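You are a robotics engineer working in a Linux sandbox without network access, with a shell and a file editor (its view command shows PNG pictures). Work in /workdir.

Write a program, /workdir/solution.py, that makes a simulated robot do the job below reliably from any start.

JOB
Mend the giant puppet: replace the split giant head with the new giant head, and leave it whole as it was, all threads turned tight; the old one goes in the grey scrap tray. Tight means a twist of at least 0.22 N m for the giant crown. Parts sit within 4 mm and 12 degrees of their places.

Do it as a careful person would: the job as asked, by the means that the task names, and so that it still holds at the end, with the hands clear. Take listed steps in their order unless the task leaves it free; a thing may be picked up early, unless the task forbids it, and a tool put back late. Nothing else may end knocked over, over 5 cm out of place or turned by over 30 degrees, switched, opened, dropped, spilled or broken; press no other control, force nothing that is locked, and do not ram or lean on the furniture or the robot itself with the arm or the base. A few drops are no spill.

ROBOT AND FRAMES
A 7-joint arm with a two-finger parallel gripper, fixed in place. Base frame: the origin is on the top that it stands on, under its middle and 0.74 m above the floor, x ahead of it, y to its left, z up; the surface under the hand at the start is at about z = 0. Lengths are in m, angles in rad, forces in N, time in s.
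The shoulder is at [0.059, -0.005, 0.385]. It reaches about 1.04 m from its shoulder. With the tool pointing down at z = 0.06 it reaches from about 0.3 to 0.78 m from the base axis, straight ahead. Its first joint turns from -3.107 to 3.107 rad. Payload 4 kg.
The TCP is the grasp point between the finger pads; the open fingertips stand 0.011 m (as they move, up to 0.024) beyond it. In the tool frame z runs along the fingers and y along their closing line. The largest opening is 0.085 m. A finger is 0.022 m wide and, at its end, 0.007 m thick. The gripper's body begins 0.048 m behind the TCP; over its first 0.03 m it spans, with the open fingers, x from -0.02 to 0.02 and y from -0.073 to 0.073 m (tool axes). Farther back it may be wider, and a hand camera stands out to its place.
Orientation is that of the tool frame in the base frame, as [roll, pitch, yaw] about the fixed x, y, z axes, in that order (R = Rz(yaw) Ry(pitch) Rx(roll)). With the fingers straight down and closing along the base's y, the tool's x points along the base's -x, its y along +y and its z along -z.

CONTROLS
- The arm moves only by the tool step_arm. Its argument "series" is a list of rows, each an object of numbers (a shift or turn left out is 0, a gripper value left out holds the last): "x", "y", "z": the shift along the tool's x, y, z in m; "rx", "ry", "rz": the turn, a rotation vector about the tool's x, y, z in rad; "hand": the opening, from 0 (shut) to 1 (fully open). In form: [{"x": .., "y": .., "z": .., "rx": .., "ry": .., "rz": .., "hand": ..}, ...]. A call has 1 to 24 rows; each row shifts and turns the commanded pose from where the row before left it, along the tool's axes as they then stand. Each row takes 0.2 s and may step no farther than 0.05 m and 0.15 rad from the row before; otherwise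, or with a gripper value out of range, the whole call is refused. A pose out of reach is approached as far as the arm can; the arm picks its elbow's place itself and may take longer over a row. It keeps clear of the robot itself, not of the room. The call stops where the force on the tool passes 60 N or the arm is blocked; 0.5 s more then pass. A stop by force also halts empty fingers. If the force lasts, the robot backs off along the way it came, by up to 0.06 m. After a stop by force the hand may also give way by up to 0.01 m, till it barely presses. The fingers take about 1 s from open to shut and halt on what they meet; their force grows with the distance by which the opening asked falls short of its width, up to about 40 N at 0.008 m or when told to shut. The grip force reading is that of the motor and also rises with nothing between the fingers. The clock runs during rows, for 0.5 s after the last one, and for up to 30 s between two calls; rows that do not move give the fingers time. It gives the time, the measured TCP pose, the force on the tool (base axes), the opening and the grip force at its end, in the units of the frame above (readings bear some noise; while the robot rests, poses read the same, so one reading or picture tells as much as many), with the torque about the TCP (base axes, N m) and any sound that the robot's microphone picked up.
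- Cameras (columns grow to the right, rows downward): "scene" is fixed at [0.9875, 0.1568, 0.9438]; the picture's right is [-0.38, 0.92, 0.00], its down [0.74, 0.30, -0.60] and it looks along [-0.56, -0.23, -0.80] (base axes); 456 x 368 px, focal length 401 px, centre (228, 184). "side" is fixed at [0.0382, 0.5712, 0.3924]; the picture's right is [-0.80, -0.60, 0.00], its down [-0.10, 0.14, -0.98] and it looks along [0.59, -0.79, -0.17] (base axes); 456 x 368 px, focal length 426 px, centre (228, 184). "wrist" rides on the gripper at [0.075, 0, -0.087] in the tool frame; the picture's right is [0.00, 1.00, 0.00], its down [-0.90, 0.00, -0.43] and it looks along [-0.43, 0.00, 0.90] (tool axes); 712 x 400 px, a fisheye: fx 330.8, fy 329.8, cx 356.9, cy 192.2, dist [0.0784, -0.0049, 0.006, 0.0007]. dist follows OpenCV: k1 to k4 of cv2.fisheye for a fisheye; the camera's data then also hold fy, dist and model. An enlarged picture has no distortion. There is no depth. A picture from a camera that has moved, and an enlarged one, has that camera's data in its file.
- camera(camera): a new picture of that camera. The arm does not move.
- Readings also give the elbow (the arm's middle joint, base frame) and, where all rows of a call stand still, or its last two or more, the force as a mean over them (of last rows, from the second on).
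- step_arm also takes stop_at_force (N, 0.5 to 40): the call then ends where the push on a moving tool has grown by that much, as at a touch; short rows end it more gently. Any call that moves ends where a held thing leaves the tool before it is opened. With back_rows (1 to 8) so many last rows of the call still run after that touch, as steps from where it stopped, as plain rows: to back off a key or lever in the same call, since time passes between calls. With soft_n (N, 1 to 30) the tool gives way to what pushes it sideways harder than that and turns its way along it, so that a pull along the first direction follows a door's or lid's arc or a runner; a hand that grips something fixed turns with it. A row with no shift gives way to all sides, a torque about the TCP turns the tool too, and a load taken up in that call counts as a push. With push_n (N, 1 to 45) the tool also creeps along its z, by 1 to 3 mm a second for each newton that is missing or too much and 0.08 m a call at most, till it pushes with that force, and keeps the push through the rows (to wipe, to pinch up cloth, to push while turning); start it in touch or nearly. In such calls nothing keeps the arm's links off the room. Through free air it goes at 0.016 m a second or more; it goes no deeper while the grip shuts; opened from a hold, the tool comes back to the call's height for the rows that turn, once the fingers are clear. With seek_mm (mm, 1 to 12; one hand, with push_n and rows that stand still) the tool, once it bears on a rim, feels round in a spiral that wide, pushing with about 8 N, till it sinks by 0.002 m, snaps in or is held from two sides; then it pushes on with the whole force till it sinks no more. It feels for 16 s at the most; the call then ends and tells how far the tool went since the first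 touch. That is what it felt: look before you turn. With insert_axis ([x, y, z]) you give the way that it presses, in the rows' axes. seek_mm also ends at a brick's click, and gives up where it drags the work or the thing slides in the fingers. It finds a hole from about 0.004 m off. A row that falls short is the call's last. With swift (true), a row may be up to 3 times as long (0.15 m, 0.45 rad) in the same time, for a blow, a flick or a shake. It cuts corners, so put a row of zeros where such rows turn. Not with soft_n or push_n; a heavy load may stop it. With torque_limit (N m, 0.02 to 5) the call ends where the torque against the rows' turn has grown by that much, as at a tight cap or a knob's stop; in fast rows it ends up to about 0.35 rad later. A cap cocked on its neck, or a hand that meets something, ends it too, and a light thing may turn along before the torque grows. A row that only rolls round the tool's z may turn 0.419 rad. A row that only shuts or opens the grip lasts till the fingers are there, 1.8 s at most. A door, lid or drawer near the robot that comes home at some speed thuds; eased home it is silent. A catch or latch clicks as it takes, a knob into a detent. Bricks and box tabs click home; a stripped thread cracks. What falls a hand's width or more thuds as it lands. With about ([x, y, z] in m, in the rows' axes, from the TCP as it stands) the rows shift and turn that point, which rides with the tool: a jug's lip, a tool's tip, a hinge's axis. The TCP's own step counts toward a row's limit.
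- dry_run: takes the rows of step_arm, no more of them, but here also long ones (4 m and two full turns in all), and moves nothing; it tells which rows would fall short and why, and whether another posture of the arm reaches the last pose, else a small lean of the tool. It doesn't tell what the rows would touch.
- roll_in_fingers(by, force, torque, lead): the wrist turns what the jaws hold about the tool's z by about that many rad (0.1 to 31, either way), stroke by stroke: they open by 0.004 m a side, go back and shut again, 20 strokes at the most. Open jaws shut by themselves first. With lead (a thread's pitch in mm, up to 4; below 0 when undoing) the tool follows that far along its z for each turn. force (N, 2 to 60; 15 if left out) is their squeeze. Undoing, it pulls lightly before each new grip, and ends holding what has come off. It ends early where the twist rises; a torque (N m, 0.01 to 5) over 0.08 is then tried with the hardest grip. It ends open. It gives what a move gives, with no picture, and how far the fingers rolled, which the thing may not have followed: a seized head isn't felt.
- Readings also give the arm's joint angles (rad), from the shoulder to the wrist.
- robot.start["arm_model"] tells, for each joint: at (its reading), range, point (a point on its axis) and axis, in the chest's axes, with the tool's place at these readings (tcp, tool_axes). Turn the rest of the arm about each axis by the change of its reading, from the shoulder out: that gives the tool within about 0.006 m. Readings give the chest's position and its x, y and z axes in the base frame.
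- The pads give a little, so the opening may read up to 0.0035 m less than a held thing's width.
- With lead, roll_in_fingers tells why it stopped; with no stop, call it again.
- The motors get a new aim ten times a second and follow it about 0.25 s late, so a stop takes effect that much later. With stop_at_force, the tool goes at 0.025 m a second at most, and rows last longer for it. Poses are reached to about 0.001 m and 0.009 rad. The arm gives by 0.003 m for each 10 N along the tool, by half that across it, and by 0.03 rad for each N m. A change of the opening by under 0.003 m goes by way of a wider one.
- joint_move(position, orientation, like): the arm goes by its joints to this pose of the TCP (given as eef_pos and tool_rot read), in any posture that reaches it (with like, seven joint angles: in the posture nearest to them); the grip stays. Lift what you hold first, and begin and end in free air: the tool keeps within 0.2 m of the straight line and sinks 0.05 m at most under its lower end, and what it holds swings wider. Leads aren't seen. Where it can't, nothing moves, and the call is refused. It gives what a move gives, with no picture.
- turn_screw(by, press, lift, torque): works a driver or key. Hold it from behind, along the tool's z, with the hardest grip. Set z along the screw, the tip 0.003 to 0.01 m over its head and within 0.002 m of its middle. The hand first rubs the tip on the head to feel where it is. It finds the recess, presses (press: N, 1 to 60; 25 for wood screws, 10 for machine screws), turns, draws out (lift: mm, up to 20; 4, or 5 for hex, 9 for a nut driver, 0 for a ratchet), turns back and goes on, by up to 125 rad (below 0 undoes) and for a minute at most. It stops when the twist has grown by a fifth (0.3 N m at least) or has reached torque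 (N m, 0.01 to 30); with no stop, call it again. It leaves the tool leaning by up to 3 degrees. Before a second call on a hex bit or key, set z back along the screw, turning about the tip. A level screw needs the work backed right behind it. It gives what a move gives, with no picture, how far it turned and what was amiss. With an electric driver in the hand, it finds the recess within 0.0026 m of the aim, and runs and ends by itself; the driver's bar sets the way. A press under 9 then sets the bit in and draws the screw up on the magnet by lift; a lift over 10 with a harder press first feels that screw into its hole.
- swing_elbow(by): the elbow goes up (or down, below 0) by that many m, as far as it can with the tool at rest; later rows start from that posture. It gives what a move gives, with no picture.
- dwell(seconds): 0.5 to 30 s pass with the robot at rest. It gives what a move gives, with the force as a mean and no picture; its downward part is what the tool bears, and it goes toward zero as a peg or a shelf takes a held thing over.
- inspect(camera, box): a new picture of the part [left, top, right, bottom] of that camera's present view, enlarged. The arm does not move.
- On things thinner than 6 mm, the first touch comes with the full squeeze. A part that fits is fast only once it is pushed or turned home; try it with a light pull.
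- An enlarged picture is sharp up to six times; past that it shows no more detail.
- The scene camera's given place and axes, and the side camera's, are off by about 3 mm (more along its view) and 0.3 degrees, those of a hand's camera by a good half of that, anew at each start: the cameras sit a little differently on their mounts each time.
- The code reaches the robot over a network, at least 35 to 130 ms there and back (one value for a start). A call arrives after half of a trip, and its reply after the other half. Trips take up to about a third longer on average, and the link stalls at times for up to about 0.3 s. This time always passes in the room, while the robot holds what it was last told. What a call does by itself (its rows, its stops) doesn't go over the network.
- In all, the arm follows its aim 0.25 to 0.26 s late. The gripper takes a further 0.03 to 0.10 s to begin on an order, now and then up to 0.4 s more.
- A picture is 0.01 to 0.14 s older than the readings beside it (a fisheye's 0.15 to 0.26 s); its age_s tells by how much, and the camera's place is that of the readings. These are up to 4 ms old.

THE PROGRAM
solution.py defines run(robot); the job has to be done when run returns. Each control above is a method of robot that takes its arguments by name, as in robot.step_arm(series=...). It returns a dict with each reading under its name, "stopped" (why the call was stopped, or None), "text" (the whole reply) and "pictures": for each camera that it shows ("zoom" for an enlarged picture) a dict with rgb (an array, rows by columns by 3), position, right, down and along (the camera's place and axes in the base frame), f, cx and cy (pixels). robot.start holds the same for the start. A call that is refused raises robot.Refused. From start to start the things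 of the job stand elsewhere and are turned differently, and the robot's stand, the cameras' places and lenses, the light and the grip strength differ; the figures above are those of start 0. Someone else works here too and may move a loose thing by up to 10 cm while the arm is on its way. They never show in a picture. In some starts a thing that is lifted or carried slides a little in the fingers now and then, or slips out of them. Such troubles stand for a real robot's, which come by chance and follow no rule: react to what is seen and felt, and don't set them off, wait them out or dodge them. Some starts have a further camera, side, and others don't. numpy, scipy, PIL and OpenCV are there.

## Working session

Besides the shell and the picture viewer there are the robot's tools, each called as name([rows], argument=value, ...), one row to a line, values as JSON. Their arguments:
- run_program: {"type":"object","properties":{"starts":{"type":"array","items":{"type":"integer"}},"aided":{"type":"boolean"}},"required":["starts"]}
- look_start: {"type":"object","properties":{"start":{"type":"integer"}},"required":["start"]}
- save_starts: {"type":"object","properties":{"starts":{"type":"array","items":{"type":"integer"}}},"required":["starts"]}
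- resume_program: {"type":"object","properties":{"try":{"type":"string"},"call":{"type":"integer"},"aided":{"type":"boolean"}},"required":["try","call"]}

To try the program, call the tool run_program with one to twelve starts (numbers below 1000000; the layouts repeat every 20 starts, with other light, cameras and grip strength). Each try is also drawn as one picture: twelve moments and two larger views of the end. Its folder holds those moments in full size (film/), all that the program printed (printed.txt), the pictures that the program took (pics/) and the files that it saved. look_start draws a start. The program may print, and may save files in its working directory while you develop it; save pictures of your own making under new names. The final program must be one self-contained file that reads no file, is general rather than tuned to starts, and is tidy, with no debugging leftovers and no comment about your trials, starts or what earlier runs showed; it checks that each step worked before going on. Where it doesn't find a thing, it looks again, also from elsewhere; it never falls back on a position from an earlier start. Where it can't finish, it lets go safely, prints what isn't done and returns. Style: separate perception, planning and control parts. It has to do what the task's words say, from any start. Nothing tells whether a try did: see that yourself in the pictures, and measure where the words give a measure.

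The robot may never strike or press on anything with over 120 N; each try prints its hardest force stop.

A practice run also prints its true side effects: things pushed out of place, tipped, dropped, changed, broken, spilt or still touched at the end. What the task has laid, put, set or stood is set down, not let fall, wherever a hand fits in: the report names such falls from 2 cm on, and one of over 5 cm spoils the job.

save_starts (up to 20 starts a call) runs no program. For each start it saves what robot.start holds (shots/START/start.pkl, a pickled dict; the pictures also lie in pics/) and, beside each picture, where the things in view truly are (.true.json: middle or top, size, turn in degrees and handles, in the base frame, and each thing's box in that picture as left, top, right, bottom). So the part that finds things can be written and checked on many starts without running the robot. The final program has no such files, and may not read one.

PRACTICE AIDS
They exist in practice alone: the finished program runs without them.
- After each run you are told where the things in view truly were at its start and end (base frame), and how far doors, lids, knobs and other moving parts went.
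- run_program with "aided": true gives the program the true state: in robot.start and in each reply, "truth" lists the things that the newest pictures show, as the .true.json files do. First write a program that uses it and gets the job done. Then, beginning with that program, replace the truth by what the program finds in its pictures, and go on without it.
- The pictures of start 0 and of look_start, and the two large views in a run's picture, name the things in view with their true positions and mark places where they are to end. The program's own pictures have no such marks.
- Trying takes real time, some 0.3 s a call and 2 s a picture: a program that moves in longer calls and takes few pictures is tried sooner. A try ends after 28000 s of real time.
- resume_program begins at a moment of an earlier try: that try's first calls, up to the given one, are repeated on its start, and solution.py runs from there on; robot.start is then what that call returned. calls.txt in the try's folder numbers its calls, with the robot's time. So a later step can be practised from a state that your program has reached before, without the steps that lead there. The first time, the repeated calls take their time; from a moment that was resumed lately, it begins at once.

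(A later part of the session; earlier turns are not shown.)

```bash
cd /workdir; sed -n 1,620p dev/main.py
```

```text
"""Mend the giant puppet: crown off, split head into the tray, new head on, crown screwed tight.

Perception fits painted shape models to pictures of the wrist camera. Planning chooses grips,
places and paths over a height map of the table. Control turns base-frame poses into arm calls.
The job at the end strings them together and checks every step.
"""
from collections import Counter, namedtuple
from contextlib import suppress
from functools import lru_cache
from itertools import islice, product, takewhile

import cv2
import numpy as np
from scipy.spatial.transform import Rotation


class Mishap(Exception):
    """A step went wrong and is worth another try."""


class Impossible(Exception):
    """A step can't be done as things stand."""


# ======================================================================================
# Geometry
# ======================================================================================

MM = 0.001
UP = np.array([0.0, 0.0, 1.0])


def norm(v):
    return np.linalg.norm(v, axis=-1)


def wrap(angle):
    return (angle + np.pi) % (2 * np.pi) - np.pi


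def level(angle):
    return np.array([np.cos(angle), np.sin(angle), 0.0])


def bearing(v):
    return np.arctan2(v[1], v[0])


def turn(rotvec):
    return Rotation.from_rotvec(rotvec).as_matrix()


def rotvec(R):
    return Rotation.from_matrix(R).as_rotvec()


class Pose:
    """A rigid placement. Call it to map points; multiply two to chain them."""

    def __init__(self, p, R=np.eye(3)):
        self.p, self.R = np.array(p, float), R

    def __call__(self, points):
        return np.asarray(points) @ self.R.T + self.p

    def __mul__(self, other):
        return Pose(self(other.p), self.R @ other.R)

    def inverse(self):
        return Pose(-self.p @ self.R, self.R.T)

    def raised(self, dz):
        return Pose(self.p + dz * UP, self.R)

    def backed(self, distance):
        return Pose(self.p - distance * self.R[:, 2], self.R)

    def turned(self, vector, about):
        R = turn(vector)
        return Pose(about + R @ (self.p - about), R @ self.R)

    @property
    def tilt(self):
        return np.arccos(np.clip(self.R[2, 2], -1, 1))


def hand_pose(p, yaw, lean=0.0):
    """Fingers down, the camera toward yaw; a positive lean points the fingers that way too."""
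    return Pose(p, turn(yaw * UP) @ np.diag([1.0, -1.0, -1.0]) @ turn([0, lean, 0]))


def hand_yaw(hand):
    return np.arctan2(hand.R[0, 1], -hand.R[1, 1])


UPPER_ARM, FOREARM, WRIST = 0.421, 0.314, 0.3095    # shoulder to elbow to wrist joint to TCP
EYE = (0.075, 0, -0.087)                            # the wrist camera in the tool frame
Posture = namedtuple('Posture', 'reach elbow bend sway')


def posture(hand, shoulder):
    """With the elbow up: the wrist's reach, the elbow's height, and the hand's angles off the forearm, down and aside."""
    wrist, z = hand.p - WRIST * hand.R[:, 2] - shoulder, hand.R[:, 2]
    reach, out = norm(wrist), level(bearing(wrist))
    corner = np.arccos(np.clip((FOREARM ** 2 + reach ** 2 - UPPER_ARM ** 2) / (2 * FOREARM * reach), -1, 1))
    pitch = np.arctan2(wrist[2], wrist @ out) - corner
    return Posture(reach, shoulder[2] + wrist[2] - FOREARM * np.sin(pitch),
                   wrap(pitch - np.arctan2(z[2], z @ out)), np.arcsin(np.clip(out[0] * z[1] - out[1] * z[0], -1, 1)))


# ======================================================================================
# Perception: models of the things (mm; z along their axis, x toward the nose)
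# ======================================================================================

TABLE, GOLD, RED, BLACK, GREEN, WHITE, BROWN, BLUE, GREY, BORE, NOTHING = range(11)

# Heights on the puppet (m): where head and crown sit, and the tips of the post and its stud.
HEAD_SEAT, CROWN_SEAT, POST_TOP, THREAD_START, STUD_TOP = 0.112, 0.184, 0.180, 0.188, 0.198
PLATE_TOP, TRAY_FLOOR = 0.019, 0.004
PITCH = 0.001


def lathe(step, profile, flutes=0, depth=0.0):
    """Rows of (point, normal, paint) on a turned surface; profile holds (radius, z, paint)."""
    pieces = []
    for (r0, z0, _), (r1, z1, paint) in zip(profile, profile[1:]):
        length = np.hypot(r1 - r0, z1 - z0)
        count = int(length / step) + 1
        grid = np.meshgrid((np.arange(count) + 0.5) / count, np.arange(0, 2 * np.pi, step / max(r0, r1)))
        t, a = (g.ravel() for g in grid)
        r = (r0 + (r1 - r0) * t) * (1 - depth * (1 - abs(np.sin(flutes * a / 2))))
        out, up, one = (z1 - z0) / length, (r0 - r1) / length, np.ones_like(a)
        pieces.append(np.c_[r * np.cos(a), r * np.sin(a), z0 + (z1 - z0) * t,
                            out * np.cos(a), out * np.sin(a), up * one, paint * one])
    return np.vstack(pieces)


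def egg(step, centre, radii, paint, pitch=0.0):
    count = int(14 * max(radii) * np.median(radii) / step ** 2) + 8
    z = 1 - (2 * np.arange(count) + 1) / count
    a = np.arange(count) * np.pi * (3 - 5 ** 0.5)
    ball = np.c_[np.sqrt(1 - z * z) * np.cos(a), np.sqrt(1 - z * z) * np.sin(a), z]
    R, normals = turn([0, np.radians(pitch), 0]), ball / radii
    return np.c_[(ball * radii) @ R.T + centre, (normals / norm(normals)[:, None]) @ R.T, np.full(count, paint)]


def block(step, corner, opposite, paint=NOTHING):
    low, high = np.minimum(corner, opposite), np.maximum(corner, opposite)
    faces = []
    for axis in range(3):
        for side, place in ((-1, low[axis]), (1, high[axis])):
            ticks = [np.linspace(a, b, int((b - a) / step) + 2) for a, b in zip(low, high)]
            ticks[axis] = [place]
            points = np.stack(np.meshgrid(*ticks), -1).reshape(-1, 3)
            faces.append(np.c_[points, np.tile(np.r_[side * np.eye(3)[axis], paint], (len(points), 1))])
    return np.vstack(faces)


def head_surface(step):
    ring = lathe(step / 1.06, [(20.3, 57.5, GOLD), (23.1, 60, GOLD), (23.1, 61.9, GREEN), (25.8, 68.3, GOLD),
                               (24.4, 72, GOLD), (0, 72, GOLD)], flutes=16, depth=0.05)
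    ring[:, :2] *= 1.055, 0.95
    parts = [ring,
             lathe(step, [(0, 0, RED), (13.6, 0, RED), (12.9, 11, RED), (13.4, 22, RED)]),  # neck
             egg(step, (0.1, 0, 43.1), (24.1, 21, 27.5), RED),                              # face
             egg(step, (8.8, 0, 27.5), (14.2, 13.5, 11.2), RED),                            # chin
             egg(step, (-7.2, 0, 44.2), (22.1, 21.4, 24.3), BLACK),                         # hair
             egg(step, (26.5, 0, 44.2), (11.5, 4.9, 4.4), RED, pitch=52),                   # nose
             egg(step, (31.9, 0, 37.8), (5.5, 5.6, 5.7), RED),
             egg(step, (21.5, 0, 27.3), (3.5, 10, 3.5), BLACK),                             # mouth
             egg(step, (24.8, 0, 27), (2, 9, 1.8), WHITE)]
    for side in (-1, 1):
        parts += [egg(step, (-3.3, 22 * side, 46.8), (7.3, 3.3, 12.2), GOLD),               # ear
                  egg(step, (18, 9.2 * side, 45.2), (5.7, 6.2, 5.7), BLACK),                # eye
                  egg(step, (21.5, 9.8 * side, 45.2), (3, 4.2, 4), WHITE)]
    outside = np.vstack(parts)
    bore = block(step, (-6, -6, 0), (6, 6, 72), BORE) * [1, 1, 1, -1, -1, -1, 1]
    return np.vstack([outside[abs(outside[:, :2]).max(1) > 6], bore[bore[:, 5] == 0]])


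def crown_surface(step):
    return lathe(step, [(3, 8, BORE), (3, 0, BORE), (20.5, 0, GOLD), (21, 5.3, GOLD), (21, 8.3, GREEN),
                        (21.7, 12.9, GOLD), (17.8, 15.9, GOLD), (17.6, 18, GOLD), (18.5, 24.2, BLACK),
                        (16.5, 28.1, BLACK), (10.5, 35.3, GOLD), (6, 39, GOLD), (6.6, 43.2, GOLD),
                        (3, 47.3, GOLD), (0, 48, GOLD)])


def body_surface(step):
    parts = [block(step, (-51.6, -61.5, 0), (51.6, 61.5, 19), BROWN),
             lathe(step, [(37, 19, BLUE), (31, 35, BLUE), (24, 55, BLUE), (24, 60, GOLD), (25, 88, BLACK),
                          (19, 102, BLACK), (20, 105, GOLD), (12, 112, GOLD), (0, 112, GOLD)]),
             block(step, (-6, -6, 112), (6, 6, 179), TABLE),
             lathe(step, [(3, 179, GOLD), (3, 198, GOLD), (0, 198, GOLD)])]
    for side in (-1, 1):
        parts += [block(step, (-11, 62 * side, 0), (11, 82 * side, 5), WHITE),
                  egg(step, (0, 38 * side, 86), (9, 17, 10), RED)]
    return np.vstack(parts)


def puppet_surface(step):
    head, crown = head_surface(step), crown_surface(step)
    head[:, 2] += HEAD_SEAT / MM
    crown[:, 2] += CROWN_SEAT / MM
    return np.vstack([body_surface(step), head, crown])


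def tray_surface(step):
    parts = [block(step, (-85, -70, 0), (85, 70, 4), GREY)]
    for side in (-1, 1):
        parts += [block(step, (-85, 63 * side, 0), (85, 70 * side, 35), GREY),
                  block(step, (78 * side, -70, 0), (85 * side, 70, 35), GREY)]
    return np.vstack(parts)


def leaflet_surface(step):
    board, lean = block(step, (-2, -210, 0), (0, 210, 306), WHITE), turn([0, -np.pi / 6, 0])
    return np.c_[board[:, :3] @ lean.T, board[:, 3:6] @ lean.T, board[:, 6]]


def attitudes(ways):
    """The axes for rows of (tilt, its directions, turns about the own axis), all in degrees."""
    return [Rotation.from_euler('ZYZ', [yaw, tilt, spin], degrees=True).as_matrix()
            for tilt, yaws, spins in ways for yaw in yaws for spin in spins]


class Shape:
    """A painted surface, a ball that holds it, its telling paints and the ways it can rest."""

    def __init__(self, surface, centre, radius, paints, rests):
        self.surface, self.paints = surface, list(paints)
        self.centre, self.radius = np.array(centre) * MM, radius * MM
        self.rests = attitudes(rests)

    @lru_cache(None)
    def cloud(self, grade):
        """Points, normals and paints, about 2 ** (grade / 2) mm apart."""
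        rows = self.surface(2 ** (grade / 2))
        return (rows[:, :3] * MM).astype(np.float32), rows[:, 3:6].astype(np.float32), rows[:, 6].astype(np.uint8)

    @property
    def points(self):
        return self.cloud(3)[0]

    def resting(self, R, place, floor):
        """The pose with these axes whose centre is over place and whose lowest point is on floor."""
        return Pose(np.r_[place[:2] - (R @ self.centre)[:2], floor - (self.points @ R[2]).min()], R)

    def over_table(self, pose):
        """A fitted pose, raised by as much as it would sink into the table."""
        return pose.raised(max(0.0, -pose(self.points)[:, 2].min()))


ROUND = range(0, 360, 15)
HEAD = Shape(head_surface, (2, 0, 38), 44, (GOLD, RED), [(0, ROUND, [0]), (180, ROUND, [0]), (85, ROUND, ROUND[::2])])
CROWN = Shape(crown_surface, (0, 0, 20), 31, (GOLD,), [(0, [0], [0]), (104, ROUND, [0]), (123, ROUND, [0])])
BODY = Shape(body_surface, (0, 0, 70), 130, (BROWN,), [])
PUPPET = Shape(puppet_surface, (0, 0, 90), 145, (BROWN,), [(0, ROUND, [0])])
TRAY = Shape(tray_surface, (0, 0, 17), 112, (GREY,), [(0, range(0, 180, 10), [0])])
LEAFLET = Shape(leaflet_surface, (-40, 0, 70), 240, (WHITE,), [])
ASKEW = attitudes([(25, ROUND[::2], ROUND[::2]), (45, ROUND[::2], ROUND[::2])])     # a head that hangs on the stud


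@lru_cache(None)
def gripper_blocks(opening):
    """Point sets in the tool frame that enclose palm and fingers at an opening (whole mm)."""
    half, tip = opening / 2, 25 - 14 * (opening / 85) ** 3
    corners = [((-20, -45, -110), (20, 45, -56))]
    for side in (-1, 1):
        corners += [((-11.5, side * half, tip - 40), (11.5, side * (half + 9), tip)),
                    ((-9, side * (half + 4), tip - 45), (9, side * (half + 16), tip - 5)),
                    ((-18, side * (half + 3), tip - 110), (18, side * (half + 29), tip - 40))]
    return [block(9, *pair)[:, :3] * MM for pair in corners]


@lru_cache(None)
def hand_points(opening):
    """Points on the whole hand with its camera and wrist, in the tool frame."""
    housing = [block(14, (36, -18, -125), (97, 18, -84)), block(14, (36, -46, -172), (80, 46, -144)),
               block(14, (-56, -18, -126), (-30, 18, -85)),
               lathe(14, [(40, -104, NOTHING), (40, -220, NOTHING), (50, -270, NOTHING), (55, -360, NOTHING)])]
    return np.vstack(gripper_blocks(opening) + [np.vstack(housing)[:, :3] * MM])


# ======================================================================================
# Perception: pictures
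# ======================================================================================

# Mean and spread of each paint's redness, blueness and lightness, relative to the table.
TONES = np.array([[(0.00, 0.00, -0.15), (0.025, 0.05, 0.40)],
                  [(0.00, -0.34, -0.40), (0.04, 0.13, 0.55)],
                  [(0.70, 0.30, -1.00), (0.20, 0.16, 0.45)],
                  [(0.02, 0.30, -1.25), (0.05, 0.18, 0.30)],
                  [(-0.35, 0.00, -0.55), (0.14, 0.20, 0.50)],
                  [(0.00, 0.43, 0.05), (0.045, 0.10, 0.40)],
                  [(0.20, 0.24, -0.93), (0.04, 0.07, 0.30)],
                  [(-0.12, 0.75, -0.55), (0.12, 0.22, 0.45)],
                  [(-0.105, 0.40, -0.40), (0.03, 0.06, 0.40)],
                  [(0.05, -0.45, -1.45), (0.09, 0.40, 0.40)]], np.float32)

# How far a pixel of the first look also speaks for the second paint (shade, glints, patterns).
LOOKALIKES = {(BORE, GOLD): 0.5, (BORE, BLACK): 0.5, (BLACK, BORE): 0.7, (RED, BORE): 0.4, (GOLD, BORE): 0.4,
              (WHITE, BLUE): 0.7, (BLUE, GREY): 0.5, (WHITE, GREY): 0.2, (BROWN, RED): 0.3}


def tones(rgb):
    r, g, b = np.moveaxis(np.log(np.asarray(rgb, np.float32) + 6), -1, 0)
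    return np.stack([r - g + 0.28 * (b - g), b - g, g], -1)


def paint_odds(tone):
    """For each pixel, how likely each paint is."""
    misfit = (((tone[..., None, :] - TONES[:, 0]) / TONES[:, 1]) ** 2).sum(-1)
    likelihood = (1 + misfit / 8) ** -5.5 / TONES[:, 1].prod(1) ** 0.7
    share = np.eye(NOTHING, dtype=np.float32)
    for pair, amount in LOOKALIKES.items():
        share[pair] = amount
    return likelihood / likelihood.sum(-1, keepdims=True) @ share


def table_tone(rgb, earlier=None):
    """The tone of the wooden top. Its hue stays as in an earlier picture; the exposure doesn't."""
    tone = tones(cv2.resize(rgb, None, fx=0.25, fy=0.25, interpolation=cv2.INTER_AREA)).reshape(-1, 3)
    guess = np.median(tone[tone[:, 1] < np.percentile(tone[:, 1], 30)], 0) if earlier is None else earlier
    wood = np.median(tone[np.argsort(norm((tone - guess)[:, :2]))[:len(tone) // 6]], 0)
    return wood if earlier is None else np.float32([*earlier[:2], wood[2]])


class Picture:
    """Pixels and their camera, pinhole or fisheye."""

    def __init__(self, data, shift):
        self.rgb = data['rgb'].astype(np.float32)
        self.size = np.array(self.rgb.shape[1::-1])
        self.pose = Pose(data['position'] + shift, np.column_stack([data['right'], data['down'], data['along']]))
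        self.f = np.array([data['f'], data.get('fy', data['f'])])
        self.centre = np.array([data['cx'], data['cy']]) - 0.5
        self.lens = [*data['dist'][::-1], 1] if data.get('model') == 'fisheye' else None

    def project(self, points):
< truncated lines 340-345 >
... q[..., :2] * (angle * np.polyval(self.lens, angle ** 2) / r)[..., None]

    def ray(self, pixel):
        q = (np.asarray(pixel, float) - self.centre) / self.f
        if self.lens is not None:
            angle = r = max(norm(q), 1e-9)
            for _ in range(8):
                angle = r / np.polyval(self.lens, angle ** 2)
            q = q * np.tan(angle) / r
        return self.pose.R @ np.r_[q, 1]

    def sample(self, points, f):
        """Colours toward a grid of points as a camera of focal length f would see them."""
        pixels = self.project(points).astype(np.float32)
        rgb = cv2.GaussianBlur(self.rgb, (0, 0), 0.4 * self.f[0] / f) if self.f[0] > 1.3 * f else self.rgb
        inside = ((pixels >= 0) & (pixels <= self.size - 1)).all(-1)
        return cv2.remap(rgb, pixels, None, cv2.INTER_LINEAR, borderMode=cv2.BORDER_REPLICATE), inside

    def silhouette(self, points, margin=0.0):
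        """The mask of the convex outline of some points, widened by a margin (m)."""
        mask = np.zeros(self.rgb.shape[:2], np.uint8)
        points = points[(points - self.pose.p) @ self.pose.R[:, 2] > 0]
        if len(points):
            hull = cv2.convexHull(np.rint(self.project(points)).astype(np.int32))
            cv2.fillConvexPoly(mask, hull, 1)
            cv2.polylines(mask, [hull], True, 1, 1 + int(2 * margin * self.f[0] / norm(points - self.pose.p).mean()))
        return mask > 0

    def read(self, mask, points, outside):
        """The values of a mask where the points show."""
        pixels = self.project(points).astype(np.float32)
        return cv2.remap(mask.astype(np.uint8), pixels, None, cv2.INTER_NEAREST, borderValue=outside)


class Shot:
    """A wide picture, perhaps an enlarged part of it, the table's tone and the pixels that are hidden."""

    def __init__(self, wide, table, hidden, zoom=None):
        self.wide, self.table, self.hidden, self.zoom = wide, table, hidden, zoom
        tone = tones(cv2.GaussianBlur(wide.rgb, (0, 0), 0.8)) - table
        self.odds = paint_odds(tone)
        self.woody = (abs(tone[..., 0]) < 0.08) & (abs(tone[..., 1] + 0.04) < 0.16)     # the table's hue, however dark


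class Window:
    """A square pinhole view of the space around a point, cut from a shot."""

    def __init__(self, shot, target, radius, size):
        eye = shot.wide.pose
        distance = norm(target - eye.p)
        along = (target - eye.p) / distance
        right = np.cross(eye.R[:, 1], along)
        right /= norm(right)
        self.pose = Pose(eye.p, np.column_stack([right, np.cross(along, right), along]))
        self.size, self.pixel = size, 2 * radius / size
        self.f, self.middle = distance / self.pixel, (size - 1) / 2
        points = self.lift(np.dstack(np.meshgrid(range(size), range(size))), 1.0)
        self.rgb, inside = shot.wide.sample(points, self.f)
        self.valid = inside & (shot.wide.read(shot.hidden, points, 1) == 0)
        if shot.zoom:
            rgb, inside = shot.zoom.sample(points, self.f)
            if inside.any():
                self.rgb[inside] = rgb[inside] * self.rgb[inside].mean() / rgb[inside].mean()
        self.tone = tones(self.rgb) - shot.table
        self.odds = paint_odds(self.tone)

    def project(self, points):
        q = (points - self.pose.p) @ self.pose.R
        return self.middle + self.f * q[..., :2] / q[..., 2:]

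    def lift(self, pixels, depth):
        flat = (pixels - self.middle) / self.f
        return self.pose(np.concatenate([flat, np.ones_like(flat[..., :1])], -1) * depth)

    def render(self, shape, pose):
        """The paint and the depth that each pixel would show."""
        points, normals, paints = shape.cloud(int(np.floor(2 * np.log2(0.71 * self.pixel / MM))))
        seen = self.pose.inverse() * pose
        facing = np.flatnonzero(np.einsum('ij,ij->i', normals, seen.inverse().p.astype(np.float32) - points) > 0)
        q = points[facing] @ seen.R.T.astype(np.float32) + seen.p.astype(np.float32)
        u, v = np.rint(self.middle + self.f * q[:, :2] / np.maximum(q[:, 2:], 1e-3)).astype(np.int64).T
        inside = (u >= 0) & (u < self.size) & (v >= 0) & (v < self.size) & (q[:, 2] > 0)
        nearest = np.full(self.size ** 2, 900000 * 16 + NOTHING)
        np.minimum.at(nearest, (v * self.size + u)[inside], ((q[:, 2] * 1e5).astype(np.int64) * 16 + paints[facing])[inside])
        depth, paint = np.divmod(nearest.reshape(self.size, self.size), 16)
        return paint.astype(np.uint8), depth * 1e-5

    def borders(self, shape, pose):
        """Where the model's paints meet: rows of point, outward picture normal, paint within, paint without."""
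        paint, depth = self.render(shape, pose)
        paint = cv2.medianBlur(paint, 3)
        rows = [np.zeros((0, 7))]
        for k in np.unique(paint[paint != NOTHING]):
            region = (paint == k).astype(np.float32)
            soft = cv2.GaussianBlur(region, (0, 0), 1.3)
            slope = np.dstack([cv2.Sobel(soft, -1, 1, 0), cv2.Sobel(soft, -1, 0, 1)]) / 8
            v, u = np.nonzero((region > cv2.erode(region, None)) & (norm(slope) > 0.12) & (depth < 9))
            steep = norm(slope[v, u])[:, None]
            normal = -slope[v, u] / steep
            pixels = np.c_[u, v] + normal * np.clip((soft[v, u, None] - 0.5) / steep, 0, 1)
            u_out, v_out = np.clip(np.rint(pixels + 1.5 * normal), 0, self.size - 1).astype(int).T
            other, drop = paint[v_out, u_out], depth[v_out, u_out] - depth[v, u]
            pixels -= 0.3 * normal * (drop > 0.003)[:, None]    # drawn points swell an outline a little
            found = np.c_[self.lift(pixels, depth[v, u, None]), normal, np.full(len(u), k), other]
            rows.append(found[(other != k) & (drop > -0.003)])
        return np.vstack(rows)

    def evidence(self, borders, steps):
        """How well each border fits the picture at each of the steps (half pixels) along its normal."""
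        span = np.arange(steps[0] - 3, steps[-1] + 3.1, 0.5)
        pixels = (self.project(borders[:, :3])[:, None] + borders[:, None, 3:5] * span[:, None]).astype(np.float32)
        tone = cv2.remap(self.tone, pixels, None, cv2.INTER_LINEAR)
        valid = cv2.remap(self.valid.astype(np.float32), pixels, None, cv2.INTER_LINEAR) > 0.99
        u, v = np.moveaxis(np.clip(np.rint(pixels), 0, self.size - 1).astype(int), -1, 0)
        within, without = borders[:, 5:6].astype(int), borders[:, 6:7].astype(int)
        inner = self.odds[v, u, within]
        outer = np.where(without == NOTHING, 1 - inner, self.odds[v, u, without % NOTHING])

        def at(values, shift):
            return values[:, 6 + shift:6 + shift + len(steps)]

        contrast = norm((at(tone, 1) - at(tone, -1)) * (2.0, 1.5, 1.0)) ** 2
        paints = (0.1 + np.maximum(at(inner, -3), at(inner, -6))) * (0.1 + np.maximum(at(outer, 3), at(outer, 6)))
        return contrast / (contrast.max(1, keepdims=True) + 0.0025) * paints * (at(valid, -3) & at(valid, 3))


# ======================================================================================
# Perception: fitting models to pictures
# ======================================================================================

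class Match(namedtuple('Match', 'pose quality alone edges', defaults=(None, 0.0, 0.0, 0.0))):
    """A pose, how well the paints agree, how little of the like is left over around it, and how well the borders fit."""

    @property
    def score(self):
        return self.quality * self.alone * self.edges


def best_of(matches):
    return max(matches, key=lambda match: match.score, default=Match())


# How far a first guess may be off: along (m) and about (rad) the base axes.
FREE = (0.006, 0.006, 0.006, 0.15, 0.15, 0.15)
STANDING = (0.01, 0.01, 0.0005, 0.001, 0.001, 0.2)
SLID = (0.006, 0.006, 0.001, 0.02, 0.02, 0.15)
LYING = (0.01, 0.01, 0.004, 0.15, 0.15, 0.2)
SHIFTED = (0.006, 0.006, 0.006, 0.0001, 0.0001, 0.0001)


def slack_at_rest(pose):
    return STANDING if abs(pose.R[2, 2]) > 0.998 else LYING


def refine(window, shape, pose, slack, reach):
    """Moves a pose till the model's borders lie on those of the picture, from up to reach pixels away."""
    start, prior = pose, np.diag(1 / np.square(slack))
    steps = np.arange(-reach, reach + 0.1, 0.5)
    for blur in np.maximum(reach * 0.6 * 0.55 ** np.arange(3), 1.2):
        centre, borders = pose(shape.centre), window.borders(shape, pose)
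        if not len(borders):
            break
        evidence = window.evidence(borders, steps)
        q, normal = (borders[:, :3] - window.pose.p) @ window.pose.R, borders[:, 3:5]
        pull = (np.c_[normal, -(normal * q[:, :2]).sum(1) / q[:, 2]] * window.f / q[:, 2:]) @ window.pose.R.T
        J = np.c_[pull, np.cross(borders[:, :3] - centre, pull)]
        so_far, change = np.r_[centre - start(shape.centre), rotvec(pose.R @ start.R.T)], np.zeros(6)
        for sigma in np.geomspace(blur, max(blur / 2.5, 0.8), 12):
            near = evidence * np.exp(-0.5 * ((steps - (J @ change)[:, None]) / sigma) ** 2)
            mass = near.sum(1) + 1e-9
            weight = mass / (mass + 0.3) / (4 * sigma ** 2 + 16)
            change = np.linalg.solve(J.T @ (J * weight[:, None]) + prior, J.T @ (weight * (near @ steps) / mass) - prior @ so_far)
        pose = pose.turned(change[3:], centre)
        pose.p += change[:3]
    return pose


def rim(paint):
    body = (paint != NOTHING).astype(np.uint8)
    return cv2.dilate(body, np.ones((7, 7))) > cv2.dilate(body, np.ones((3, 3)))


def judge(window, shape, pose):
    paint, _ = window.render(shape, pose)
    around, borders = rim(paint) & window.valid, window.borders(shape, pose)
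    if (window.valid & (paint != NOTHING)).sum() < 0.35 * (paint != NOTHING).sum() or not (around.any() and len(borders)):
        return Match(pose)
    logs, weights = [np.log(0.01)], [1e-6]
    for k in np.unique(paint[paint != NOTHING]):
        core = (cv2.erode((paint == k).astype(np.uint8), None) > 0) & window.valid
        if core.any():
            logs.append(np.log(0.02 + window.odds[core, k].mean()))
            weights.append(core.sum() ** 0.7)
    alone = 1 - min(window.odds[around][:, list({GOLD, RED, *shape.paints})].sum(-1).mean(), 1)
    evidence = window.evidence(borders, np.arange(-4, 4.1, 0.5))
    edges = evidence[:, 6:11].max(1).sum() / (1 + (evidence.max(1) > 0).sum())
    return Match(pose, np.exp(np.average(logs, weights=weights)), alone, edges)


def track(shot, shape, guess, slack, fine=True):
    """The match of a shape that is within about a centimetre of a guess."""
    window = Window(shot, guess(shape.centre), 1.35 * shape.radius, 100)
    pose = refine(window, shape, guess, slack, 8)
    if fine:
        close = Window(shot, pose(shape.centre), 1.2 * shape.radius, min(int(2.4 * shape.radius / 0.000501), 240))
        pose = refine(close, shape, pose, slack, 5)
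    return judge(window, shape, pose)


def search(shot, shape, place, floor, rests=None, last=None):
    """The best match of a shape that rests on floor within about its radius of place: in any way, or as last seen."""
    target = np.r_[place[:2], floor + shape.centre[2]]
    window, pad = Window(shot, target, 1.9 * shape.radius, 72), 14
    gain = [(2 * window.odds[..., k] - 0.8) * window.valid for k in range(NOTHING)]
    stray = window.odds[..., list({GOLD, RED, *shape.paints})].sum(-1) * window.valid
    guesses = []
    for R in rests or shape.rests:
        pose = shape.resting(R, target, floor)
        paint = window.render(shape, pose)[0][pad:-pad, pad:-pad]
        score = -cv2.matchTemplate(stray, rim(paint).astype(np.float32), cv2.TM_CCORR)
        for k in np.unique(paint[paint != NOTHING]):
            score += cv2.matchTemplate(gain[k], (paint == k).astype(np.float32), cv2.TM_CCORR)
        _, best, _, corner = cv2.minMaxLoc(score)
        centre, eye = pose(shape.centre), window.pose.p
        ray = window.lift(window.project(centre) + np.subtract(corner, pad), 1.0) - eye
        guesses.append((best, Pose(pose.p + eye + ray * (centre[2] - eye[2]) / ray[2] - centre, R)))
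    ranked = [pose for score, pose in sorted(guesses, key=lambda guess: -guess[0]) if score > 0]
    upright = [pose for pose in ranked if pose.tilt < 0.1][:1]
    poses = ranked[:4] + [pose for pose in upright if pose not in ranked[:4]] + ([last] if last else [])
    return best_of(track(shot, shape, pose, slack_at_rest(pose), fine=False) for pose in poses)


def track_held(shot, shape, guess, hand):
    """The match of a part that may have slid and turned between the pads."""
    x, y, z = hand.R.T
    nearer = Pose(guess.p - 0.008 * z + 0.006 * x, guess.R)     # a fit shrinks more readily than it grows
    starts = [guess, nearer] + [Pose(nearer.p + 0.01 * way, guess.R) for way in (x, -x, z, -z)]
    starts += [nearer.turned(0.25 * way, hand.p) for way in (y, -y)]
    return track(shot, shape, best_of(track(shot, shape, start, FREE, fine=False) for start in starts).pose, FREE)


def is_chipped(shot, pose):
    """Whether pale wood shows through the paint of a head that is seen from the side."""
    window = Window(shot, pose(HEAD.centre), 1.2 * HEAD.radius, 160)
    paint = cv2.medianBlur(window.render(HEAD, pose)[0], 3)
    core = (cv2.erode(np.isin(paint, (RED, BLACK)).astype(np.uint8), np.ones((7, 7))) > 0) & window.valid
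    if not core.any():
        return False
    red, blue, light = np.moveaxis(window.tone, -1, 0)
    pale = (red > 0) & (red < 0.3) & (blue > 0.15) & (blue < 0.42) & (light > np.median(light[core]) + 0.3)
    return cv2.morphologyEx(pale.astype(np.uint8), cv2.MORPH_OPEN, np.ones((3, 3)))[core].mean() > 0.025


def patches(shot, shape):
    """Rough places on the table where the picture shows about enough of a shape's paints."""
    picture = shot.wide
    mask = ((shot.odds[..., shape.paints].sum(-1) > 0.6) & ~shot.hidden).astype(np.uint8)
    mask = cv2.morphologyEx(cv2.morphologyEx(mask, cv2.MORPH_OPEN, np.ones((2, 2))), cv2.MORPH_CLOSE, np.ones((7, 7)))
    _, _, stats, middles = cv2.connectedComponentsWithStats(mask)
    places = []
    for area, middle in sorted(zip(stats[1:, cv2.CC_STAT_AREA], middles[1:]), key=lambda patch: -patch[0]):
        ray = picture.ray(middle)
        if ray[2] > -0.3 * norm(ray):
            continue
        place = picture.pose.p + ray * (0.03 - picture.pose.p[2]) / ray[2]
        share = area * (norm(place - picture.pose.p) / picture.f[0] / shape.radius) ** 2
        if 0.05 < share < 6 and all(norm(place - other) > 0.5 * shape.radius for other in places):
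            window = Window(shot, place, 1.6 * shape.radius, 24)
            around = window.valid & (np.hypot(*(np.indices(window.valid.shape) - window.middle)) > 9)
            if around.any() and window.odds[around][:, [TABLE, GREY, BROWN]].sum(-1).mean() > 0.5:
                places.append(place)
    return places


class Camera:
    """The wrist camera, with what has been learnt about its colour cast and its place on the hand."""
```

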